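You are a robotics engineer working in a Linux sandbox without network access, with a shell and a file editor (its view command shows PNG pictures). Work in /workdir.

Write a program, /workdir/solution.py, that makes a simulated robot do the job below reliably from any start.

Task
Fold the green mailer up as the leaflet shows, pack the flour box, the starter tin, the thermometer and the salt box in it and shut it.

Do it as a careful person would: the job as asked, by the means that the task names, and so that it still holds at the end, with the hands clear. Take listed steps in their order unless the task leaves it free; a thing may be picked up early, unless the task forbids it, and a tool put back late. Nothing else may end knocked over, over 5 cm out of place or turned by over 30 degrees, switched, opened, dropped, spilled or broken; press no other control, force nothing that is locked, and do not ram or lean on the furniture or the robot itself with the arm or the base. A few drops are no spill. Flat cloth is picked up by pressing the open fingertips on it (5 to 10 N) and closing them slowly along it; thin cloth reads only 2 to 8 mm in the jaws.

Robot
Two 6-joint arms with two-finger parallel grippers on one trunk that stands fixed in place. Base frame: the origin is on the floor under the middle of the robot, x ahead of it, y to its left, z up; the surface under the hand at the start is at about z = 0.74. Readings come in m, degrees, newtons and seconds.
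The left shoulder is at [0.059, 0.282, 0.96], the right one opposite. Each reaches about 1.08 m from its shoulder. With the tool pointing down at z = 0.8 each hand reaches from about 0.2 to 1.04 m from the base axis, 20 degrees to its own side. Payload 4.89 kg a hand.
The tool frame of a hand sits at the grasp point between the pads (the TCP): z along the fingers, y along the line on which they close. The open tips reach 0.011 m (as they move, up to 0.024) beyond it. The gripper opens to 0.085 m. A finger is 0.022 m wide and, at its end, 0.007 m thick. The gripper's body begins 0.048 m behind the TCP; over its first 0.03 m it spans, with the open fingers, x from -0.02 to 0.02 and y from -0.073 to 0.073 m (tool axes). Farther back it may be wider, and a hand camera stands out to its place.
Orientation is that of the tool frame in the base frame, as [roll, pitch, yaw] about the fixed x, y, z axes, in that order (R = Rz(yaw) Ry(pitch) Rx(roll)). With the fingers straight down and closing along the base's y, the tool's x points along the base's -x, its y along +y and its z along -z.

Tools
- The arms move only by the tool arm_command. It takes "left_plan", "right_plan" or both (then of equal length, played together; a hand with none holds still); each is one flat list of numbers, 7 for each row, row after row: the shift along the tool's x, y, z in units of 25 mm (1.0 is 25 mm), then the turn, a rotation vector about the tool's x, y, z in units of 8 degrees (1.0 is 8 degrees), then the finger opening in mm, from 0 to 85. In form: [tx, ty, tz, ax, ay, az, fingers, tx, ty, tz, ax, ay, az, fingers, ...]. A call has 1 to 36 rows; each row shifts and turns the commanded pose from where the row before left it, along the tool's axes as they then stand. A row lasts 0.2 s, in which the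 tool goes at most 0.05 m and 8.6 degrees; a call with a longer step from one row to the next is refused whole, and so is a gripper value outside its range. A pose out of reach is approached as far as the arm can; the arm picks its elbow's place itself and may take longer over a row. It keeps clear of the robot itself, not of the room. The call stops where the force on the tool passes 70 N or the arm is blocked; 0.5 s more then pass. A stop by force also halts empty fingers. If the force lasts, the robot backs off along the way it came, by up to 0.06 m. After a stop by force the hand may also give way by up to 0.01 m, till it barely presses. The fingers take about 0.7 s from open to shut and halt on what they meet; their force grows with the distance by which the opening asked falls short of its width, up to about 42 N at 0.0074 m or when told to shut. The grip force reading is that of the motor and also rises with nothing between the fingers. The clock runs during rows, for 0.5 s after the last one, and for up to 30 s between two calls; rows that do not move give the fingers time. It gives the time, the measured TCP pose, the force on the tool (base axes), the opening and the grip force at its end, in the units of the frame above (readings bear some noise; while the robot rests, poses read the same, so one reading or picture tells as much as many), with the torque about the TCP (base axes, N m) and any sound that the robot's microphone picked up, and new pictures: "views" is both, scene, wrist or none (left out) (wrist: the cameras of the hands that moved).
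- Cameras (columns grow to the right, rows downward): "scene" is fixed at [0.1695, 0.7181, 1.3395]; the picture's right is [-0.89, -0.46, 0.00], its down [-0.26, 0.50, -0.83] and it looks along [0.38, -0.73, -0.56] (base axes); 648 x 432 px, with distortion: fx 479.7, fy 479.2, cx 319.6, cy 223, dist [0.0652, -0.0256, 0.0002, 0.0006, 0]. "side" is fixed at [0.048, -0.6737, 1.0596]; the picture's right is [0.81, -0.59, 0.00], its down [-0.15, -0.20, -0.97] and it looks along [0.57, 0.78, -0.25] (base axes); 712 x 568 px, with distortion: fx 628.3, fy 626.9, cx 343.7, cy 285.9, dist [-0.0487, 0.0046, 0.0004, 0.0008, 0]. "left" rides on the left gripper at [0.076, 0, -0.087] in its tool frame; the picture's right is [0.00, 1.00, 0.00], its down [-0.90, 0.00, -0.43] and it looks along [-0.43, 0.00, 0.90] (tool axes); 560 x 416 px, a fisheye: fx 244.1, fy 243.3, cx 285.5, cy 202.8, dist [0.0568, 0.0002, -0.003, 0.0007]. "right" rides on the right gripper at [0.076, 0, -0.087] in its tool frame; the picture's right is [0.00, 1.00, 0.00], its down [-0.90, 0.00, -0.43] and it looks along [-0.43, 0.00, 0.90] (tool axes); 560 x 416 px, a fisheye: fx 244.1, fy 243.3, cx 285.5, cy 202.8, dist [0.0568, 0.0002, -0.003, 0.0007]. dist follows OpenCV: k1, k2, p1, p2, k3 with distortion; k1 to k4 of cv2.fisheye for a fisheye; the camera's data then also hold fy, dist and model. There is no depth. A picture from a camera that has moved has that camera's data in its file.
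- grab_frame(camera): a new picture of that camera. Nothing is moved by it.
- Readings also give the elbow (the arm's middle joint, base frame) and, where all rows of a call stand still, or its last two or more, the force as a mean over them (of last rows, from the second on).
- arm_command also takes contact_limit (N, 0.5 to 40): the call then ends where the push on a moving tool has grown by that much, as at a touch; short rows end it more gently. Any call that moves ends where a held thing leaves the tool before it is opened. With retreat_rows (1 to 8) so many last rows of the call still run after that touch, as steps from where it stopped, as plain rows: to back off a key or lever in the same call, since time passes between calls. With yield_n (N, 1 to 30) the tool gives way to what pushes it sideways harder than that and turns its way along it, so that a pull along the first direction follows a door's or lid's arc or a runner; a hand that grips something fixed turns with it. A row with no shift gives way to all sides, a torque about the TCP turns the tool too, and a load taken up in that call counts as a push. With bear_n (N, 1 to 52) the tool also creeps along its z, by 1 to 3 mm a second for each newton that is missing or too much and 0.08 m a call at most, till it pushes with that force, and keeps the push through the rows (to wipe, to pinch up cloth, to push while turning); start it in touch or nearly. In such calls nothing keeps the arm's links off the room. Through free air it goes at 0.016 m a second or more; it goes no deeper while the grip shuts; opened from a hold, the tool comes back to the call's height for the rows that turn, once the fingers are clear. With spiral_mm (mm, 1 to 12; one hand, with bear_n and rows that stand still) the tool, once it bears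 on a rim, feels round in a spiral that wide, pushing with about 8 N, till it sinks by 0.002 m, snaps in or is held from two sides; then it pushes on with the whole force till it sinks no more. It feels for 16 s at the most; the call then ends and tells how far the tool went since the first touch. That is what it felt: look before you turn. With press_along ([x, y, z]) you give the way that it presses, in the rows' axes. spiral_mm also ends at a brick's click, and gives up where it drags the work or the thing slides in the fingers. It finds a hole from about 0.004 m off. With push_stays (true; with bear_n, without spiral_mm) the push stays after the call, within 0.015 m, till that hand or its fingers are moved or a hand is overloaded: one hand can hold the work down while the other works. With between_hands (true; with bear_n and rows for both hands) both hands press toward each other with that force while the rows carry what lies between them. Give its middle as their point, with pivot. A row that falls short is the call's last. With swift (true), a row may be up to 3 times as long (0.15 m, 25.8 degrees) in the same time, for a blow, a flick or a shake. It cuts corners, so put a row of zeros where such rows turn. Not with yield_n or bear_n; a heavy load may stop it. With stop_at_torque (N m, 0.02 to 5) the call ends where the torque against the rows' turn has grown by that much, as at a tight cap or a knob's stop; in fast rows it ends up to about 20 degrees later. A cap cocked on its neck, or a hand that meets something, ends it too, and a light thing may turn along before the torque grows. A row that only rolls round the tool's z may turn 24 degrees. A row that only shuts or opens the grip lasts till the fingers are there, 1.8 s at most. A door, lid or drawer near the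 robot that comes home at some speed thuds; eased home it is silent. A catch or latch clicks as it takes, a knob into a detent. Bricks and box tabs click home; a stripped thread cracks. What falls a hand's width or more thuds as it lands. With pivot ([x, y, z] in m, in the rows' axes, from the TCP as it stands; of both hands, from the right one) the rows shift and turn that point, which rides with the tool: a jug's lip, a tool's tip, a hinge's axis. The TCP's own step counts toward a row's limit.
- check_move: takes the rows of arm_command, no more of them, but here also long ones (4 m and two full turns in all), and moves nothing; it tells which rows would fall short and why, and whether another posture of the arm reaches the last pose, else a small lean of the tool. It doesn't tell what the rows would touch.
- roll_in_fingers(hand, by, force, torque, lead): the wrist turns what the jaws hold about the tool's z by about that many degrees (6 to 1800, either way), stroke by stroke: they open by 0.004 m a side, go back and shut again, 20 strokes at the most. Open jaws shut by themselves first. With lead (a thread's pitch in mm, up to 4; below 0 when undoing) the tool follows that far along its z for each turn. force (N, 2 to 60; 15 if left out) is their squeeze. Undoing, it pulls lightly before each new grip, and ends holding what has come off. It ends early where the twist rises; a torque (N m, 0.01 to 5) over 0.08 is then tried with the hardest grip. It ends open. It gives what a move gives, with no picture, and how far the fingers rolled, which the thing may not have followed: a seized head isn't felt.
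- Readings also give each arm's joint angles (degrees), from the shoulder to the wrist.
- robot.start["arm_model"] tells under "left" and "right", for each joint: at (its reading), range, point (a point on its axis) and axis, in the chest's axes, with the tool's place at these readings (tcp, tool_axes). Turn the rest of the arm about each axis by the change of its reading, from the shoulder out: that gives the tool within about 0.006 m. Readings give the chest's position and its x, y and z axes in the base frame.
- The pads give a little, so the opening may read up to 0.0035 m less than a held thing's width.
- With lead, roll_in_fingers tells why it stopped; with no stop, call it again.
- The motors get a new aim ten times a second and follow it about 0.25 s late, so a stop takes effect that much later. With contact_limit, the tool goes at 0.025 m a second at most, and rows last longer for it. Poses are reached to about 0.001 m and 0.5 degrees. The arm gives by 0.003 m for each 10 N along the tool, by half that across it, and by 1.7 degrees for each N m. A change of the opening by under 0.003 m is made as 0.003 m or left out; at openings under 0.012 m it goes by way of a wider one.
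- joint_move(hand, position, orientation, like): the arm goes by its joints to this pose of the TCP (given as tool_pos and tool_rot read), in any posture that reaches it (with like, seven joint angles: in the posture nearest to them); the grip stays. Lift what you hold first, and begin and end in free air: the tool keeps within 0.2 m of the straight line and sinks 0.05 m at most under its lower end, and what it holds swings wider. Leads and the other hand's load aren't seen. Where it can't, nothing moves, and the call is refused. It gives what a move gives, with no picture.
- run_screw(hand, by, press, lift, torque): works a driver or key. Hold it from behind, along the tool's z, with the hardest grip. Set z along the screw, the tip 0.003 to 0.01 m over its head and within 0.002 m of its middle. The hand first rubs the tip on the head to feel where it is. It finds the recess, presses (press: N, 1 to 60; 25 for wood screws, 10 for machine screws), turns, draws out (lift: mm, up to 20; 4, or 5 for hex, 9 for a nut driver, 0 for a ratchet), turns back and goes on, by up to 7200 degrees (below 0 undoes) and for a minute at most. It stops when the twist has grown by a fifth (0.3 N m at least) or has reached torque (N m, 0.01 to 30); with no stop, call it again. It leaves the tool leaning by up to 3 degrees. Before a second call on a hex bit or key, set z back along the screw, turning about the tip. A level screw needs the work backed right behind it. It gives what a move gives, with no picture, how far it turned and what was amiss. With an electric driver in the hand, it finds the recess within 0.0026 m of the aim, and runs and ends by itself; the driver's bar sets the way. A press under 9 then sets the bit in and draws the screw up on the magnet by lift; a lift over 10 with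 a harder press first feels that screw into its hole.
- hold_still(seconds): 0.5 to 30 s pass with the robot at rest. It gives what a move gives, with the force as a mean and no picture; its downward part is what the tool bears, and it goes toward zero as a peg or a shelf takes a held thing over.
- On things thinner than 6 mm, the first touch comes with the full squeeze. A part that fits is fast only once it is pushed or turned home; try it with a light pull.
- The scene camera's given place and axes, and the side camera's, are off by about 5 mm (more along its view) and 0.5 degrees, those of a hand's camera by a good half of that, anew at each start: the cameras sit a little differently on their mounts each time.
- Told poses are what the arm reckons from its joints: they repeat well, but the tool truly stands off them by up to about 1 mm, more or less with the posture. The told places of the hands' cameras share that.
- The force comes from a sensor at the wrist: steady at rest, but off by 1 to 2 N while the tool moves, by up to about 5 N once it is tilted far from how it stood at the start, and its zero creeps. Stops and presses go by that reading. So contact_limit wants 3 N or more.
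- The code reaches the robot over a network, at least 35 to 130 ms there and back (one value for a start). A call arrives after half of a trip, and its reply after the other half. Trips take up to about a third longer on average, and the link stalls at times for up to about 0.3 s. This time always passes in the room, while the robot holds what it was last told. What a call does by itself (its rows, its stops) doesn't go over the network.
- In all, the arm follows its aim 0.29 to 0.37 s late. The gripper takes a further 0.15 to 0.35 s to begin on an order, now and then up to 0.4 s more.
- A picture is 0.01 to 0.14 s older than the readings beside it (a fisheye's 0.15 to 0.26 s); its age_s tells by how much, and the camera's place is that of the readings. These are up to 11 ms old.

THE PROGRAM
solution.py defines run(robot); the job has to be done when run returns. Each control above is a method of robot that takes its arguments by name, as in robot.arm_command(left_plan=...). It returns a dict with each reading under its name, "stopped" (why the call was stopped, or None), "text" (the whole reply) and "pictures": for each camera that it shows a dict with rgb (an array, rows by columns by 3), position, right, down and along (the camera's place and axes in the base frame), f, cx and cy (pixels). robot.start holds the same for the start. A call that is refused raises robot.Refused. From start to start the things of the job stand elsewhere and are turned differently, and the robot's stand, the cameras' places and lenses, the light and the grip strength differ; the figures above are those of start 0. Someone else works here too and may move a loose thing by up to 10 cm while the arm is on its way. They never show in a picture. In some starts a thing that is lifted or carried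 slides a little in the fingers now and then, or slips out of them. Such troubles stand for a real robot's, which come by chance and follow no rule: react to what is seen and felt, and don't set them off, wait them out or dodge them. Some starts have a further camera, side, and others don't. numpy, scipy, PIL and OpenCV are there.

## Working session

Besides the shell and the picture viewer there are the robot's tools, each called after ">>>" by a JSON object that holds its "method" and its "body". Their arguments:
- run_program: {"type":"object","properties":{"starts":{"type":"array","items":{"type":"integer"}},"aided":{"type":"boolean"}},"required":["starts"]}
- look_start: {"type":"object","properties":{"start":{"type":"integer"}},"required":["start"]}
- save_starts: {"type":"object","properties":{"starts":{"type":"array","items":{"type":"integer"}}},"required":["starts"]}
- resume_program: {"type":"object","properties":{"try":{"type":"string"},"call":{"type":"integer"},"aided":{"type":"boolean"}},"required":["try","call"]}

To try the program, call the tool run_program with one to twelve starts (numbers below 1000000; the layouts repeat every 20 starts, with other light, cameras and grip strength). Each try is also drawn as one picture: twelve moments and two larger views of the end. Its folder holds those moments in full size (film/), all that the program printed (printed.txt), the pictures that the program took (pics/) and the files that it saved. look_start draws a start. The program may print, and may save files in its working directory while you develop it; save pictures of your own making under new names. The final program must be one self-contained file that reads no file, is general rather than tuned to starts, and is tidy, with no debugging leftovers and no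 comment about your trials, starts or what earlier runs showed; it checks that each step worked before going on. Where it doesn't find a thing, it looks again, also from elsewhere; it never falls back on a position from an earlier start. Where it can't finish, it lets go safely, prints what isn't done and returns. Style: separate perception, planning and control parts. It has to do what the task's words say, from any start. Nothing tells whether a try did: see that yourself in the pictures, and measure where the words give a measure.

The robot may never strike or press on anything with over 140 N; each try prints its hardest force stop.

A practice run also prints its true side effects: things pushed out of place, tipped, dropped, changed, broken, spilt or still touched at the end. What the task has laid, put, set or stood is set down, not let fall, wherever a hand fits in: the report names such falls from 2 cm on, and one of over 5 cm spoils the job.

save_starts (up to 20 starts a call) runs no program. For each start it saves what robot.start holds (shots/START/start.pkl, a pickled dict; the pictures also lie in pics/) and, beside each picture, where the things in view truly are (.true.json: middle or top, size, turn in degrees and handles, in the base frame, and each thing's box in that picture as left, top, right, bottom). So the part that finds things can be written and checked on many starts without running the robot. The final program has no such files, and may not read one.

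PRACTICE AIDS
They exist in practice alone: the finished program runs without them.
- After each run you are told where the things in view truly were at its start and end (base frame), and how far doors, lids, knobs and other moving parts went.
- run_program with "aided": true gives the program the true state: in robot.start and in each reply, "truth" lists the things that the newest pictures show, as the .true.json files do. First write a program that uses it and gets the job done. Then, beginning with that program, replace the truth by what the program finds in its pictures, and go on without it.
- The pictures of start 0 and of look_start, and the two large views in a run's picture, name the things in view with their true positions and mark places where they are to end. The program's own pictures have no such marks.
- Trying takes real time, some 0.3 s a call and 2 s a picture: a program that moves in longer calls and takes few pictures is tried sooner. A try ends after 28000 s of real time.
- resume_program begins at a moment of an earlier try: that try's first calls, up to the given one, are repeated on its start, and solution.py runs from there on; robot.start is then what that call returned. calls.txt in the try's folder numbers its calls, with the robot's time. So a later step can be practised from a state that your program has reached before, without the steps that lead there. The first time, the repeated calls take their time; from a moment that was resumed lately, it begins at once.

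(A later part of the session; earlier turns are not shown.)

>>> {"method": "run_program", "body": {"starts": [8,6,18,16], "aided": true}}

```text
start 8: the program ran to its end; ended at 166 s after 93 calls; force stops 0; side effects: none; picture: runs/037_start8/film.png
truly, at the start (base frame, m): green mailer middle [0.596, 0.07, 0.741], turned -94.0 degrees; flour box middle [0.644, 0.379, 0.748], turned 33.0 degrees; green mailer inside top [0.6, 0.069, 0.743], turned -94.0 degrees; starter tin middle [0.761, 0.351, 0.749], turned -107.0 degrees; thermometer middle [0.61, -0.239, 0.748], turned -54.0 degrees; salt box middle [0.779, -0.243, 0.748], turned -149.0 degrees; green mailer left inner wall middle [0.609, 0.256, 0.741], turned to 0.0 degrees (shut 90.0, open 0.0); post cap middle [0.517, 0.504, 0.746], turned -90.0 degrees; warmer lid middle [0.787, 0.53, 0.755], turned -90.0 degrees; green mailer left wall top middle [0.607, 0.224, 0.741], turned to 0.0 degrees (shut 90.0, open 0.0); top frame middle [0.642, 0.585, 0.744], turned -90.0 degrees; post cap middle [0.517, 0.556, 0.746], turned -90.0 degrees; green mailer left outer wall middle [0.605, 0.192, 0.741], turned to -0.0 degrees (shut 90.0, open 0.0); green mailer right inner wall middle [0.583, -0.116, 0.741], turned to 0.0 degrees (shut 90.0, open 0.0); green mailer left back ear middle [0.685, 0.177, 0.741], turned to 0.0 degrees (shut 90.0, open 0.0); green mailer right wall top middle [0.585, -0.085, 0.741], turned to 0.0 degrees (shut 90.0, open 0.0)
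truly, at the end (base frame, m): green mailer middle [0.598, 0.072, 0.742], turned -93.0 degrees; flour box middle [0.644, 0.379, 0.748], turned 33.0 degrees; green mailer inside top [0.602, 0.071, 0.743], turned -93.0 degrees; starter tin middle [0.761, 0.351, 0.749], turned -107.0 degrees; thermometer middle [0.61, -0.239, 0.748], turned -54.0 degrees; salt box middle [0.779, -0.243, 0.748], turned -149.0 degrees; green mailer right lid wing middle [0.738, -0.039, 0.805], turned to 0.2 degrees (shut 90.0, open 0.0); green mailer right inner wall middle [0.588, -0.115, 0.742], turned to -0.0 degrees (shut 90.0, open 0.0); green mailer right wall top middle [0.59, -0.083, 0.742], turned to -0.0 degrees (shut 90.0, open 0.0); green mailer left inner wall middle [0.608, 0.258, 0.742], turned to 0.4 degrees (shut 90.0, open 0.0); green mailer left front ear middle [0.525, 0.189, 0.753], turned to 0.1 degrees (shut 90.0, open 0.0); green mailer right back ear middle [0.669, -0.046, 0.757], turned to 0.0 degrees (shut 90.0, open 0.0); green mailer left wall top middle [0.607, 0.226, 0.742], turned to -0.5 degrees (shut 90.0, open 0.0); green mailer right outer wall middle [0.592, -0.051, 0.742], turned to 0.4 degrees (shut 90.0, open 0.0); green mailer left outer wall middle [0.605, 0.194, 0.742], turned to 0.0 degrees (shut 90.0, open 0.0); green mailer right front ear middle [0.513, -0.038, 0.753], turned to 0.0 degrees (shut 90.0, open 0.0)
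truly, parts that move: green mailer left inner wall turns from 90 (shut) to 0 (open) degrees: 0 at the start, 0 to 0.6 on the way, 0.4 at the end; green mailer left wall top turns from 90 (shut) to 0 (open) degrees: 0 at the start, -0.5 to 0 on the way, -0.5 at the end; green mailer left outer wall turns from 90 (shut) to 0 (open) degrees: -0 at the start, -0.1 to 2 on the way, 0 at the end; green mailer right inner wall turns from 90 (shut) to 0 (open) degrees: 0 at the start, 0 to 0 on the way, -0 at the end; green mailer left back ear turns from 90 (shut) to 0 (open) degrees: 0 at the start, 0 to 0 on the way, 0 at the end; green mailer right wall top turns from 90 (shut) to 0 (open) degrees: 0 at the start, 0 to 0 on the way, -0 at the end; green mailer right outer wall turns from 90 (shut) to 0 (open) degrees: -0 at the start, -0 to 0.5 on the way, 0.4 at the end; green mailer left front ear turns from 90 (shut) to 0 (open) degrees: -0 at the start, -0 to 0.1 on the way, 0.1 at the end
FAILED [54] raise_wall: the holding hand did not land on the mailer
FAILED [64] raise_wall: the holding hand did not land on the mailer
FAILED [74] raise_wall: the holding hand did not land on the mailer
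FAILED [84] raise_wall: the holding hand did not land on the mailer
Stopped: could not fold the back (the holding hand did not land on the mailer). Not done: fold it up, pack it, shut it.

start 6: the program ran to its end; ended at 65 s after 46 calls; force stops 0; side effects: none; picture: runs/037_start6/film.png
truly, at the start (base frame, m): green mailer middle [0.443, 0.016, 0.741], turned -86.0 degrees; flour box middle [0.625, 0.364, 0.748], turned -142.0 degrees; green mailer inside top [0.447, 0.016, 0.743], turned -86.0 degrees; starter tin middle [0.515, 0.294, 0.749], turned 5.0 degrees; thermometer middle [0.668, -0.25, 0.748], turned -13.0 degrees; salt box middle [0.661, -0.152, 0.748], turned -171.0 degrees; green mailer right inner wall middle [0.457, -0.171, 0.741], turned to 0.0 degrees (shut 90.0, open 0.0); green mailer right wall top middle [0.455, -0.139, 0.741], turned to 0.0 degrees (shut 90.0, open 0.0); green mailer right back ear middle [0.533, -0.092, 0.741], turned to 0.0 degrees (shut 90.0, open 0.0); green mailer right outer wall middle [0.453, -0.107, 0.741], turned to -0.0 degrees (shut 90.0, open 0.0); green mailer right lid wing middle [0.616, -0.075, 0.741], turned to 0.0 degrees (shut 90.0, open 0.0); green mailer right front ear middle [0.37, -0.104, 0.741], turned to -0.0 degrees (shut 90.0, open 0.0); letter o block middle [0.572, -0.415, 0.753], turned -170.0 degrees; letter h block middle [0.502, -0.425, 0.753], turned -87.0 degrees; warmer lid middle [0.687, 0.53, 0.755], turned -90.0 degrees; letter s block middle [0.437, -0.42, 0.753], turned -82.0 degrees
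truly, at the end (base frame, m): green mailer middle [0.443, 0.016, 0.741], turned -86.0 degrees; flour box middle [0.625, 0.364, 0.748], turned -142.0 degrees; green mailer inside top [0.447, 0.016, 0.743], turned -86.0 degrees; starter tin middle [0.515, 0.294, 0.749], turned 5.0 degrees; thermometer middle [0.668, -0.25, 0.748], turned -13.0 degrees; salt box middle [0.661, -0.152, 0.748], turned -171.0 degrees; green mailer left inner wall middle [0.43, 0.202, 0.741], turned to 0.0 degrees (shut 90.0, open 0.0); green mailer left wall top middle [0.432, 0.17, 0.741], turned to 0.0 degrees (shut 90.0, open 0.0); green mailer right inner wall middle [0.457, -0.171, 0.741], turned to 0.0 degrees (shut 90.0, open 0.0); green mailer right wall top middle [0.455, -0.139, 0.741], turned to 0.0 degrees (shut 90.0, open 0.0); green mailer left outer wall middle [0.434, 0.138, 0.741], turned to -0.0 degrees (shut 90.0, open 0.0); green mailer right front ear middle [0.37, -0.104, 0.741], turned to -0.0 degrees (shut 90.0, open 0.0); green mailer right outer wall middle [0.453, -0.107, 0.741], turned to -0.0 degrees (shut 90.0, open 0.0); green mailer left back ear middle [0.516, 0.135, 0.741], turned to 0.0 degrees (shut 90.0, open 0.0); green mailer left front ear middle [0.354, 0.123, 0.741], turned to -0.0 degrees (shut 90.0, open 0.0); green mailer right back ear middle [0.533, -0.092, 0.741], turned to 0.0 degrees (shut 90.0, open 0.0)
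truly, parts that move: green mailer right inner wall turns from 90 (shut) to 0 (open) degrees: 0 at the start, 0 to 0 on the way, 0 at the end; green mailer right wall top turns from 90 (shut) to 0 (open) degrees: 0 at the start, 0 to 0 on the way, 0 at the end; green mailer right back ear turns from 90 (shut) to 0 (open) degrees: 0 at the start, 0 to 0 on the way, 0 at the end; green mailer right outer wall turns from 90 (shut) to 0 (open) degrees: -0 at the start, -0 to -0 on the way, -0 at the end; green mailer right lid wing turns from 90 (shut) to 0 (open) degrees: 0 at the start, 0 to 0 on the way, 0 at the end; green mailer right front ear turns from 90 (shut) to 0 (open) degrees: -0 at the start, -0 to -0 on the way, -0 at the end; green mailer left inner wall turns from 90 (shut) to 0 (open) degrees: 0 at the start, 0 to 0 on the way, 0 at the end; green mailer left wall top turns from 90 (shut) to 0 (open) degrees: 0 at the start, 0 to 0 on the way, 0 at the end
FAILED [18] crease_front: the table was not felt
FAILED [25] crease_front: the table was not felt
FAILED [32] crease_front: the table was not felt
FAILED [39] crease_front: the table was not felt
Stopped: could not fold the front (the table was not felt). Not done: fold it up, pack it, shut it.

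start 18: the program ran to its end; ended at 72 s after 50 calls; force stops 0; side effects: none; picture: runs/037_start18/film.png
truly, at the start (base frame, m): green mailer middle [0.577, -0.027, 0.741], turned -48.0 degrees; flour box middle [0.762, 0.298, 0.748], turned -152.0 degrees; green mailer inside top [0.58, -0.024, 0.743], turned -48.0 degrees; starter tin middle [0.528, 0.289, 0.749], turned 89.0 degrees; thermometer middle [0.701, -0.29, 0.748], turned 23.0 degrees; salt box middle [0.502, -0.243, 0.748], turned 154.0 degrees; green mailer right front ear middle [0.592, -0.166, 0.741], turned to -0.0 degrees (shut 90.0, open 0.0); green mailer front wall middle [0.516, -0.082, 0.741], turned to 0.0 degrees (shut 90.0, open 0.0); green mailer right outer wall middle [0.659, -0.118, 0.741], turned to -0.0 degrees (shut 90.0, open 0.0); green mailer right wall top middle [0.681, -0.142, 0.741], turned to 0.0 degrees (shut 90.0, open 0.0); green mailer left lid wing middle [0.631, 0.16, 0.741], turned to 0.0 degrees (shut 90.0, open 0.0); green mailer right inner wall middle [0.702, -0.166, 0.741], turned to 0.0 degrees (shut 90.0, open 0.0); green mailer left back ear middle [0.562, 0.112, 0.741], turned to 0.0 degrees (shut 90.0, open 0.0); green mailer left front ear middle [0.441, 0.003, 0.741], turned to -0.0 degrees (shut 90.0, open 0.0); post cap middle [0.517, 0.454, 0.746], turned -90.0 degrees; green mailer left inner wall middle [0.453, 0.112, 0.741], turned to 0.0 degrees (shut 90.0, open 0.0)
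truly, at the end (base frame, m): green mailer middle [0.577, -0.027, 0.741], turned -48.0 degrees; flour box middle [0.762, 0.298, 0.748], turned -152.0 degrees; green mailer inside top [0.58, -0.024, 0.743], turned -48.0 degrees; starter tin middle [0.528, 0.289, 0.749], turned 89.0 degrees; thermometer middle [0.701, -0.29, 0.748], turned 23.0 degrees; salt box middle [0.502, -0.243, 0.748], turned 154.0 degrees; green mailer left inner wall middle [0.453, 0.112, 0.741], turned to 0.0 degrees (shut 90.0, open 0.0); green mailer left wall top middle [0.474, 0.089, 0.741], turned to 0.0 degrees (shut 90.0, open 0.0); green mailer right inner wall middle [0.702, -0.166, 0.741], turned to 0.0 degrees (shut 90.0, open 0.0); green mailer right wall top middle [0.681, -0.142, 0.741], turned to 0.0 degrees (shut 90.0, open 0.0); green mailer left outer wall middle [0.495, 0.065, 0.741], turned to -0.0 degrees (shut 90.0, open 0.0); green mailer right front ear middle [0.592, -0.166, 0.741], turned to -0.0 degrees (shut 90.0, open 0.0); green mailer right outer wall middle [0.659, -0.118, 0.741], turned to -0.0 degrees (shut 90.0, open 0.0); green mailer left back ear middle [0.562, 0.112, 0.741], turned to 0.0 degrees (shut 90.0, open 0.0); green mailer left front ear middle [0.441, 0.003, 0.741], turned to -0.0 degrees (shut 90.0, open 0.0); green mailer right back ear middle [0.714, -0.057, 0.741], turned to 0.0 degrees (shut 90.0, open 0.0)
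truly, parts that move: green mailer right front ear turns from 90 (shut) to 0 (open) degrees: -0 at the start, -0 to -0 on the way, -0 at the end; green mailer front wall turns from 90 (shut) to 0 (open) degrees: 0 at the start, 0 to 0 on the way, 0 at the end; green mailer right outer wall turns from 90 (shut) to 0 (open) degrees: -0 at the start, -0 to -0 on the way, -0 at the end; green mailer right wall top turns from 90 (shut) to 0 (open) degrees: 0 at the start, 0 to 0 on the way, 0 at the end; green mailer left lid wing turns from 90 (shut) to 0 (open) degrees: 0 at the start, 0 to 0 on the way, 0 at the end; green mailer right inner wall turns from 90 (shut) to 0 (open) degrees: 0 at the start, 0 to 0 on the way, 0 at the end; green mailer left back ear turns from 90 (shut) to 0 (open) degrees: 0 at the start, 0 to 0 on the way, 0 at the end; green mailer left front ear turns from 90 (shut) to 0 (open) degrees: -0 at the start, -0 to -0 on the way, -0 at the end
FAILED [19] crease_front: the fingers did not land on the table
FAILED [27] crease_front: the fingers did not land on the table
FAILED [35] crease_front: the fingers did not land on the table
FAILED [43] crease_front: the fingers did not land on the table
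Stopped: could not fold the front (the fingers did not land on the table). Not done: fold it up, pack it, shut it.

start 16: the program ran to its end; ended at 196 s after 95 calls; force stops 0; side effects: none; picture: runs/037_start16/film.png
truly, at the start (base frame, m): green mailer middle [0.692, -0.007, 0.741], turned -121.0 degrees; flour box middle [0.653, 0.217, 0.748], turned -10.0 degrees; green mailer inside top [0.696, -0.009, 0.743], turned -121.0 degrees; starter tin middle [0.57, 0.33, 0.749], turned 137.0 degrees; thermometer middle [0.606, -0.296, 0.748], turned 50.0 degrees; salt box middle [0.783, -0.337, 0.748], turned -45.0 degrees; green mailer right inner wall middle [0.597, -0.167, 0.741], turned to 0.0 degrees (shut 90.0, open 0.0); green mailer right wall top middle [0.614, -0.14, 0.741], turned to 0.0 degrees (shut 90.0, open 0.0); green mailer right outer wall middle [0.63, -0.112, 0.741], turned to -0.0 degrees (shut 90.0, open 0.0); green mailer right front ear middle [0.564, -0.063, 0.741], turned to -0.0 degrees (shut 90.0, open 0.0); green mailer right back ear middle [0.705, -0.146, 0.741], turned to 0.0 degrees (shut 90.0, open 0.0); green mailer left front ear middle [0.68, 0.133, 0.741], turned to -0.0 degrees (shut 90.0, open 0.0); green mailer front wall middle [0.621, 0.035, 0.741], turned to 0.0 degrees (shut 90.0, open 0.0); green mailer right lid wing middle [0.782, -0.179, 0.741], turned to 0.0 degrees (shut 90.0, open 0.0); green mailer left outer wall middle [0.754, 0.099, 0.741], turned to -0.0 degrees (shut 90.0, open 0.0); green mailer back wall middle [0.764, -0.049, 0.741], turned to -0.0 degrees (shut 90.0, open 0.0)
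truly, at the end (base frame, m): green mailer middle [0.696, -0.009, 0.742], turned -121.0 degrees; flour box middle [0.653, 0.217, 0.748], turned -10.0 degrees; green mailer inside top [0.699, -0.011, 0.744], turned -121.0 degrees; starter tin middle [0.57, 0.33, 0.749], turned 137.0 degrees; thermometer middle [0.606, -0.296, 0.748], turned 50.0 degrees; salt box middle [0.783, -0.337, 0.748], turned -45.0 degrees; green mailer right inner wall middle [0.6, -0.17, 0.742], turned to -0.0 degrees (shut 90.0, open 0.0); green mailer left inner wall middle [0.791, 0.151, 0.742], turned to -0.0 degrees (shut 90.0, open 0.0); green mailer right wall top middle [0.617, -0.142, 0.742], turned to -0.0 degrees (shut 90.0, open 0.0); green mailer left wall top middle [0.775, 0.124, 0.742], turned to -0.0 degrees (shut 90.0, open 0.0); green mailer left front ear middle [0.684, 0.13, 0.747], turned to 0.1 degrees (shut 90.0, open 0.0); green mailer right outer wall middle [0.633, -0.114, 0.742], turned to 0.2 degrees (shut 90.0, open 0.0); green mailer left outer wall middle [0.759, 0.096, 0.742], turned to 0.2 degrees (shut 90.0, open 0.0); green mailer right back ear middle [0.708, -0.149, 0.743], turned to 0.0 degrees (shut 90.0, open 0.0); green mailer right front ear middle [0.568, -0.065, 0.747], turned to 0.0 degrees (shut 90.0, open 0.0); green mailer left back ear middle [0.824, 0.047, 0.743], turned to 0.2 degrees (shut 90.0, open 0.0)
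truly, parts that move: green mailer right inner wall turns from 90 (shut) to 0 (open) degrees: 0 at the start, 0 to 0 on the way, -0 at the end; green mailer right wall top turns from 90 (shut) to 0 (open) degrees: 0 at the start, 0 to 0 on the way, -0 at the end; green mailer right outer wall turns from 90 (shut) to 0 (open) degrees: -0 at the start, -0 to 0.3 on the way, 0.2 at the end; green mailer right front ear turns from 90 (shut) to 0 (open) degrees: -0 at the start, -0 to -0 on the way, 0 at the end; green mailer right back ear turns from 90 (shut) to 0 (open) degrees: 0 at the start, 0 to 0 on the way, 0 at the end; green mailer left front ear turns from 90 (shut) to 0 (open) degrees: -0 at the start, -0 to 0.1 on the way, 0.1 at the end; green mailer front wall turns from 90 (shut) to 0 (open) degrees: 0 at the start, 0 to 72 on the way, 12 at the end; green mailer right lid wing turns from 90 (shut) to 0 (open) degrees: 0 at the start, 0 to 0 on the way, -0 at the end
Stopped: could not fold the back. Not done: fold it up, pack it, shut it.
```

```bash
cd /workdir; ls; ls runs | tail -8; wc -l src/*.py; cat src/control.py
```

```text
dev
mk
old
pics
runs
shots
solution.py
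src
start0
tmp
033_start8
034_start8
035_start8
036_start8
037_start16
037_start18
037_start6
037_start8
  501 src/control.py
  195 src/geo.py
  294 src/plan.py
  304 src/see.py
 1294 total


# ---------------------------------------------------------------- control

class Failed(Exception):
    """A step did not go as planned."""


# A thing in a hand, and the pose in the base frame in which it was taken.
Load = namedtuple('Load', 'side item taken')


class Hands:
    """Moves the arms through poses in the base frame and reads their sensors."""

    def __init__(self, robot):
        self.robot, self.reply = robot, robot.start
        self.aim = {side: self.pose(side) for side in HAND}
        self.eyes = {side: Eye(robot.start['pictures'][hand]) for side, hand in HAND.items()}
        self.bearing, self.load, self.clicks = None, None, 0

    def call(self, tool, **arguments):
        try:
            self.reply = getattr(self.robot, tool)(**arguments)
        except self.robot.Refused as refusal:
            raise Failed(f'the robot refused a move: {refusal}')
        self.clicks += sum(line.count('click') for line in self.reply['text'].splitlines() if line.startswith('heard'))

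    def pose(self, side):
        position, angles, opening = (self.reply[f'{HAND[side]}_{name}'] for name in ('tool_pos', 'tool_rot', 'opening'))
        return V(*position) * 1000, Rotation.from_euler('xyz', angles, degrees=True).as_matrix(), min(opening * 1000, 85)

    def force(self, side):
        return V(*self.reply[f'{HAND[side]}_contact_force'])

    def grips(self, side, width, tolerance):
        return abs(self.pose(side)[2] - width) < tolerance and self.reply[f'{HAND[side]}_gripper_force'] > 6

    def rest(self, seconds=0.5):
        self.call('hold_still', seconds=seconds)

    def adopt(self, side):
        """Takes the measured pose for the commanded one."""
        self.aim[side] = *self.pose(side)[:2], self.aim[side][2]

    def settle(self):
        """Lets the free hands come to rest, and takes up any drift between their commanded and measured poses."""
        self.rest()
        for side in HAND:
            if side != self.bearing and max(separation(self.aim[side], self.pose(side)) / (2.2, 1.5)) > 1:
                self.adopt(side)

    def view(self, side, picture=None):
        picture = picture or self.robot.grab_frame(camera=HAND[side])['pictures'][HAND[side]]
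        return View(picture, self.eyes[side], self.pose(side), self.pose(-side))

    def plans(self, paths):
        """The arguments that ask the robot for these paths."""
        def rows(path):
            return [float(number) for (p, R, _), (q, Q, gap) in zip(path, path[1:])
                    for number in (*((q - p) @ R / 25), *(rotation_vector(R.T @ Q) / 8), np.clip(gap, 0, 85))]
        return {f'{HAND[side]}_plan': rows([self.aim[side], *path]) for side, path in paths.items()}

    def reaches(self, side, path):
        return 'short' not in self.robot.check_move(**self.plans({side: path}))['text']

    def move(self, paths, step=40, **options):
        """Takes each hand through its list of poses, in time with the other; tells whether a touch ended the move."""
        paths = in_rows(self.aim, paths, step)
        for _ in range(40):
            before = dict(self.aim)
            self.call('arm_command', **self.plans({side: path[:36] for side, path in paths.items()}), **options)
            self.aim.update({side: path[:36][-1] for side, path in paths.items()})
            stop, short = self.reply['stopped'], 'out of reach' in self.reply['text']
            for side in HAND if stop else paths if short else ():
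                self.adopt(side)
            if self.load and not self.grips(self.load.side, self.load.item.width, 4):
                self.load = None
                raise Failed('the thing left the fingers')
            if short:
                raise Failed('a pose is out of reach')
            if stop and 'left the tool' not in stop:
                if 'contact_limit' in options:
                    return True
                raise Failed(f'the arm was stopped: {stop}')
            paths = {side: path[int(re.search(r'row (\d+)', stop)[1]) - 1 if stop else 36:] for side, path in paths.items()}
            if not all(paths.values()):
                return False
            if stop:
                held = {side: [before[side]] for side in HAND if side not in paths and side != self.bearing}
                paths = in_rows(self.aim, {**held, **paths}, step)
        raise Failed('the arm keeps being stopped')

    def bear(self, side, force):
        """Presses straight down from where the hand is, and keeps that up until the hand is moved."""
        self.call('arm_command', **self.plans({side: [self.aim[side]] * 6}), bear_n=force, push_stays=True,
                  press_along=(-self.aim[side][1][2]).tolist())
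        self.adopt(side)
        self.bearing = side
        if self.force(side)[2] < 0.6 * force:
            raise Failed('the hold did not take')


class Job:
    """The steps of the task. The lead hand is the one on whose side the lid lies nearer to the robot."""

    def __init__(self, robot):
        self.hands, self.mailer = Hands(robot), Mailer(560, 0, 0)
        self.lead, self.views, self.pinching, self.done = 1, [], set(), set()

    # ---- moving about

    def move(self, paths, **options):
        return self.hands.move({side: [self.mailer.to_base(pose) for pose in path] for side, path in paths.items()}, **options)

    def go(self, side, *poses, **options):
        return self.move({side: poses}, **options)

    def aim(self, side):
        return self.mailer.from_base(self.hands.aim[side])

    def force(self, side):
        return self.hands.force(side) @ self.mailer.axes

    def approach(self, side, *poses):
        self.go(side, beside(side, poses[0]), *poses)

    def lower(self, side, pose, limit=6):
        if self.go(side, pose, contact_limit=limit):
            raise Failed('something is in the way')

    def withdraw(self, side):
        """Draws a hand that is still at work back along its fingers."""
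        pose = self.aim(side)
        if self.hands.bearing == side:
            self.go(side, shifted(pose, z=12), step=4)
            self.hands.bearing = None
        elif side in self.pinching:
            self.go(side, *pause(opened(pose, 26)))
            self.pinching.remove(side)
        pose = self.aim(side)
        if pose[0][2] < 130:
            self.go(side, backed(pose, min(130 - pose[0][2], 90) / max(-pose[1][2, 2], 0.7)))

    def park(self):
        for side in sorted(HAND, key=lambda side: side == self.hands.bearing or side in self.pinching):
            self.withdraw(side)
        paths = {side: [beside(side, self.aim(side)), look_pose(side, self.lead)] for side in HAND}
        if self.hands.load:
            side = self.hands.load.side
            paths[side][1] = opened(paths[side][1], self.aim(side)[2])
        self.move({side: path for side, path in paths.items() if max(separation(self.aim(side), path[-1])) > 4}
                  or {self.lead: [self.aim(self.lead)]})
        self.hands.settle()

    # ---- looking

    def find_mailer(self):
        """Finds the flat blank, and from views of it the errors of the cameras' mounts."""
        views = [self.hands.view(side, self.hands.reply['pictures'][hand]) for side, hand in HAND.items()]
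        self.seek(views)
        for _ in range(3):
            self.lead = 1 if self.mailer.place['yaw'] >= 0 else -1
            self.look()
            for view in self.views:
                view.eye.table_colour = table_colour(view, self.mailer)
            views = [self.hands.view(side, view.picture) for side, view in zip(HAND, self.views)]
            for side in HAND:
                self.go(side, overhead_pose(side))
                self.hands.settle()
                views.append(self.hands.view(side))
                self.go(side, look_pose(side, self.lead))
            if min(fit(views, self.mailer, cameras=True)) > 0.4:
                return self.look()
            for eye in self.hands.eyes.values():
                eye.error[:] = 0
        raise Failed('the views of the blank do not agree')

    def seek(self, views):
        """Searches the table for the mailer, in these views and if need be from other places."""
        for x in (None, 450, 650):
            if x:
                self.hands.move({side: [(V(x, side * 220, TABLE + 320), attitude(0, 15), 85)] for side in HAND})
                self.hands.settle()
                views = [self.hands.view(side) for side in HAND]
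            self.mailer.place.update(x=560, y=0, yaw=0)
            search(views, self.mailer, 260, 64)
            if max(fit(views, self.mailer)) > 0.35:
                return
        raise Failed('the mailer is not to be seen')

    def look(self, *doubts):
        """Takes the hands clear and brings the mailer's place and angles up to date.

        Each doubt is a list of the ways in which some creases may stand.
        """
        for _ in range(3):
            self.park()
            self.views = [self.hands.view(side) for side in HAND]
            before = self.mailer.origin
            if locate(self.views, self.mailer, doubts) < 0.3:
                self.seek(self.views)
            elif np.linalg.norm(self.mailer.origin - before) < 25:
                return
        raise Failed('the mailer does not look as it should')

    def check_place(self, side):
        """Makes sure, through this hand's camera, that the mailer is still where it was."""
        self.hands.rest()
        if displaced(self.hands.view(side), self.mailer):
            raise Failed('the mailer has been moved')

    # ---- holding

    def press(self, side, pose, force):
        self.approach(side, shifted(pose, z=80), shifted(pose, z=30))
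        self.lower(side, shifted(pose, z=5))
        self.hands.bear(side, force)
        if abs(self.aim(side)[0][2] - pose[0][2]) > 4:
            raise Failed('the holding hand did not land on the mailer')

    def pinch(self, side, pose):
        self.approach(side, backed(pose, 130), backed(pose, 45))
        self.lower(side, pose)
        self.pinching.add(side)
        self.go(side, *pause(opened(pose, 0)) * 2)
        if not self.hands.grips(side, CARD, 2):
            raise Failed('the front wall is not in the jaws')
        self.check_place(-side)

    def fold(self, side, stroke, **angles):
        self.approach(side, *stroke.push)
        self.hands.rest(stroke.dwell)
        self.mailer.angles.update(angles)
        self.go(side, *stroke.leave)

    # ---- folding

    def crease_front(self):
        side = -self.lead
        above = at_front_edge(side, 0, (-8, 0), (-8, 0))
        self.approach(side, shifted(above, z=70), shifted(above, z=25))
        if not self.go(side, shifted(above, z=-6), contact_limit=4):
            raise Failed('the table was not felt')
        table = self.mailer.from_base(self.hands.pose(side))[0][2] - above[0][2] + 0.3 * self.force(side)[2]
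        self.go(side, shifted(above, z=8), shifted(above, -20, 20 * side, 70))
        if abs(table) > 2.2:
            raise Failed('the fingers did not land on the table')
        self.press(self.lead, base_hold(), 34)
        self.check_place(side)
        start = at_front_edge(side, table, (-7, 0), (-12, 1.3))
        self.go(side, *pause(shifted(start, z=8)))
        self.go(side, start, step=3)
        self.hands.rest()
        unloaded, depth = self.force(side)[0], EDGE_GIVE
        while True:
            self.go(side, edge_push(side, table, depth), step=2)
            missing = EDGE_PUSH - (unloaded - self.force(side)[0])
            if missing < 0.7:
                break
            depth += max((missing + 0.3) / 2.3, 0.7)
            if depth > 16:
                raise Failed('the edge of the front wall was not felt')
        handover, lift, way_out = scoop_path(side, table, depth)
        self.go(side, *handover, step=1.5)
        self.go(side, *lift)
        self.mailer.angles['front'] = 34
        self.go(side, *way_out)

    def crease_back(self):
        holder, press = -self.lead, seesaw_press(-self.lead, self.mailer.angles['front'])
        self.approach(holder, shifted(press[0], z=75), shifted(press[0], z=20))
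        self.check_place(self.lead)
        self.go(holder, *press)
        self.fold(self.lead, lid_lift(self.lead), front=26, back=38)
        self.go(holder, *press[-2::-1], shifted(press[0], z=75))

    def raise_wall(self, wall, plan):
        self.press(-self.lead, flap_hold(-self.lead), 34)
        self.check_place(self.lead)
        self.fold(self.lead, plan(self.lead, self.mailer.angles[wall]),
                  **{wall: 95}, **{f'{hand} {wall} ear': -38 for hand in HAND.values()})

    def slide_into_reach(self):
        """Takes the mailer by its front wall and slides it to where both hands can get round it."""
        things = [found.centre for item in ITEMS for view in self.views
                  for found in [find_item(view, item, self.mailer.origin + UP * item.height, 380)] if found]
        goal = handier_place(self.mailer, things)
        if goal is not None:
            side, grip = -self.lead, wall_grip(-self.lead, 0)
            self.pinch(side, opened(grip, 44))
            now = [self.mailer.place[key] for key in ('x', 'y', 'yaw')]
            self.hands.move({side: [Mailer(*place).to_base(grip) for place in np.linspace(now, goal, 16)[1:]]})
            self.mailer.place.update(zip(('x', 'y', 'yaw'), goal))
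        self.done.add('slide')

    def fold_ears(self, side):
        self.pinch(-side, wall_grip(-side, 44))
        for wall in ('back', 'front'):
            name = f'{HAND[side]} {wall} ear'
            if self.mailer.angles[name] < 60:
                self.fold(side, ear_stroke(side, wall), **{name: 80})

    def right_back_wall(self):
        self.pinch(-self.lead, wall_grip(-self.lead, 44))
        self.fold(self.lead, upright_stroke(self.lead, self.mailer.angles['back']), back=91)

    def roll_side_wall(self, side):
        tag = HAND[side]
        angles = [self.mailer.angles[f'{tag} {name}'] for name in ('outer', 'top', 'inner')]
        path = side_wall_path(side, *angles)
        self.pinch(-side, wall_grip(-side, 44))
        if angles[0] < 25:
            *way_in, under = under_side_flap(side)
            self.approach(side, way_in[0])
            self.move({-side: [wall_grip(-side, 0, roll) for roll in (5, 10, 14)], side: way_in})
            self.go(side, under)
            self.go(-side, *(wall_grip(-side, 0, roll) for roll in (10, 5, 0)))
        else:
            self.approach(side, *pause(backed(path[0], 60)))
        self.hands.clicks = 0
        self.go(side, *path)
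        self.go(side, astride_side_wall(side, 42, 58), astride_side_wall(side, 42, 28), step=5)
        self.go(side, *(pose for gap, z in ((34, 23), (26, 20), (18, 18)) for pose in pause(astride_side_wall(side, gap, z))))
        shut = astride_side_wall(side, 10.5, 18, 0)
        self.pinching.add(side)
        self.go(side, *pause(opened(shut, 10.5)), *pause(shut) * 2)
        self.go(side, shifted(shut, z=-18), step=2)
        self.go(side, shifted(shut, z=-10), *pause(opened(shifted(shut, z=-10), 30)))
        self.pinching.remove(side)
        self.mailer.angles.update({name: 90 for name in BUILT if name.startswith(tag)})
        top = on_side_wall(side)
        self.go(side, backed(opened(shut, 30), 60), *pause(shifted(top, z=20)) * 2, shifted(top, z=6))
        self.go(side, shifted(top, z=-11), step=2)
        if self.hands.clicks < 2:
            self.go(side, shifted(top, z=-15), step=2)
        self.go(side, shifted(top, z=6), step=4)

    def fold_wing(self, side):
        self.pinch(-side, high_grip(-side, 26))
        self.fold(side, wing_stroke(side), **{f'{HAND[side]} wing': 100})

    def shut_lid(self):
        side = self.lead
        down, crease = lid_down(side, self.mailer.angles['lid'], self.mailer.angles['tuck'])
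        self.press(-side, rim_hold(-side), 32)
        self.check_place(side)
        self.approach(side, *down)
        self.go(side, *crease, step=7)
        self.go(side, *tuck_in(side), step=6)
        self.go(side, shifted(on_lid(side), z=55), shifted(on_lid(side), z=20))
        self.go(side, shifted(on_lid(side), z=-4), step=6)
        self.hands.rest(10)
        self.mailer.angles.update(lid=91, tuck=89)
        self.go(side, shifted(on_lid(side), z=8), step=6)

    # ---- packing

    def sight(self, view, item, around, span):
        """The item's place and turn in the mailer's frame, sought round a point in that frame; or None."""
        found = find_item(view, item, self.mailer.origin + self.mailer.axes @ around + UP * item.height, span)
        return found and Sighting((found.centre - self.mailer.origin) @ self.mailer.axes, found.yaw - self.mailer.place['yaw'])

    def survey(self, side, item):
        """Looks for the item on this hand's side of the table, from one place after another."""
        around = (V(600, side * 310, TABLE) - self.mailer.origin) @ self.mailer.axes
        view = self.views[list(HAND).index(side)]
        for x, y in ((None, None), (480, 330), (620, 330), (480, 450), (620, 450)):
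            if x:
                self.hands.move({side: [(V(x, side * y, TABLE + 260), attitude(0, 20), 85)]})
                self.hands.rest()
                view = self.hands.view(side)
            found = self.sight(view, item, around, 330)
            if found and max(np.abs(found.centre[:2]) - (60, 100)) > 0:
                return found, view
        raise Failed(f'the {item.name} is not to be seen')

    def grasp_yaw(self, side, view, item, found):
        """Of the ways to take the item that the arm reaches, the one with most room and least turning of the hand."""
        period = 30 if item.round else 90 if item.length == item.width else 180

        def cost(yaw):
            room = self.mailer.origin + finger_room(item, found.centre, yaw) @ self.mailer.axes.T
            free = min(clearance(shifted(pick_pose(item, found.centre, yaw), z=z), self.mailer) for z in (0, 55, 110))
            return clutter(view, room) + max(0, 25 - free) / 40 + (yaw / 400) ** 2

        for yaw in sorted(np.arange((0 if item.round else found.yaw + 150) % period - 150, 151, period), key=cost):
            pose = pick_pose(item, found.centre, yaw)
            if self.hands.reaches(side, [self.mailer.to_base(shifted(pose, z=z)) for z in (110, 0)]):
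                return yaw
        raise Failed(f'the {item.name} is out of reach')

    def pick(self, side, item):
        found, view = self.survey(side, item)
        pose = pick_pose(item, found.centre, self.grasp_yaw(side, view, item, found))
        for height in (110, 55):
            self.go(side, shifted(pose, z=height))
            self.hands.rest()
            view, before = self.hands.view(side), found.centre
            found = self.sight(view, item, before, 25)
            if not found or height < 100 and np.linalg.norm(found.centre - before) > 8:
                raise Failed(f'the {item.name} has been moved')
            if height > 100:
                yaw = self.grasp_yaw(side, view, item, found)
            pose = pick_pose(item, found.centre, yaw)
        self.go(side, shifted(pose, z=30))
        self.lower(side, pose)
        self.go(side, *pause(opened(pose, item.width - 5)) * 2)
        if not self.hands.grips(side, item.width, 4):
            self.go(side, *pause(pose))
            raise Failed(f'the {item.name} is not in the jaws')
        self.hands.load = Load(side, item, self.hands.aim[side])

    def set_down(self, pose):
        """Lowers the load toward this pose until it touches, and lets go of it."""
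        side, item, _ = self.hands.load
        self.go(side, shifted(pose, z=30))
        self.go(side, shifted(pose, z=-5), contact_limit=3)
        self.hands.load = None
        self.go(side, *pause(opened(self.aim(side), item.width + 5)) * 2)
        self.go(side, shifted(self.aim(side), z=90))

    def pack(self, item):
        side, place = int(np.sign(item.place[0])), place_pose(item)
        if not self.hands.load:
            self.pick(side, item)
            self.go(side, *carry_path(side, self.aim(side), place))
        self.go(side, *over_wall(side, place))
        self.check_place(-side)
        self.set_down(place)
        self.done.add(item.name)

    def give_up(self):
        """Puts back what a hand still holds and takes both hands clear."""
        with suppress(Failed):
            if self.hands.load:
                taken = self.mailer.from_base(self.hands.load.taken)
                self.approach(self.hands.load.side, shifted(taken, z=110))
                self.set_down(taken)
            self.park()

    # ---- the order of things

    def achieve(self, goal, done, action, *doubts):
        """Repeats an action, each time followed by a look, until its goal is reached."""
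        trouble = None
        for _ in range(4):
            if done():
                return
            try:
                trouble = action()
            except Failed as failure:
                trouble = failure
            self.look(*doubts)
        if not done():
            raise Failed(f'could not {goal}' + (f' ({trouble})' if trouble else ''))

    def bend(self, creases, least, action, *doubts):
        self.achieve(f'fold the {" and the ".join(creases)}', lambda: all(self.mailer.angles[name] >= least for name in creases),
                     action, *doubts)

    def build(self):
        def stands(name, low=0, high=110):
            return [{name: angle} for angle in range(low, high, 5)]

        self.bend(['front'], 20, self.crease_front, stands('front'))
        self.bend(['back'], 22, self.crease_back, stands('back'), stands('front'))
        self.bend(['back'], 84, lambda: self.raise_wall('back', back_stroke), stands('back'))
        self.bend(['front'], 80, lambda: self.raise_wall('front', front_stroke), stands('front'))
        self.achieve('slide the mailer into reach', lambda: 'slide' in self.done, self.slide_into_reach)
        for side in (self.lead, -self.lead):
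            ears = [f'{HAND[side]} {wall} ear' for wall in ('back', 'front')]
            self.bend(ears, 60, lambda: self.fold_ears(side), stands('back', 70), *([{ear: -38}, {ear: 80}] for ear in ears))
        self.bend(['back'], 86, self.right_back_wall, stands('back', 70))
        for side in (self.lead, -self.lead):
            outer, top, inner = (f'{HAND[side]} {name}' for name in ('outer', 'top', 'inner'))
            curls = [{outer: a, top: b, inner: c} for a in range(0, 71, 10) for b, c in ((0, 0), (40, 10), (40, 60))]
            self.bend([outer], 85, lambda: self.roll_side_wall(side), curls)

    def fill(self):
        for item in ITEMS:
            self.achieve(f'pack the {item.name}', lambda: item.name in self.done, lambda: self.pack(item))

    def close(self):
        for side in (self.lead, -self.lead):
            wing = f'{HAND[side]} wing'
            self.bend([wing], 80, lambda: self.fold_wing(side), [{wing: angle} for angle in range(0, 71, 10)])
        ajar = [{'lid': lid, 'tuck': tuck} for lid in range(0, 81, 8) for tuck in (0, 25, 55, 80)]
        self.bend(['lid'], 84, self.shut_lid, ajar)


def run(robot):
    job = Job(robot)
    stages = {'find the mailer': job.find_mailer, 'fold it up': job.build, 'pack it': job.fill, 'shut it': job.close}
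    for index, stage in enumerate(stages.values()):
        try:
            stage()
        except Failed as failure:
            print(f'Stopped: {failure}. Not done: {", ".join(list(stages)[index:])}.')
            return job.give_up()
    print('The mailer is folded, packed and shut.')
```

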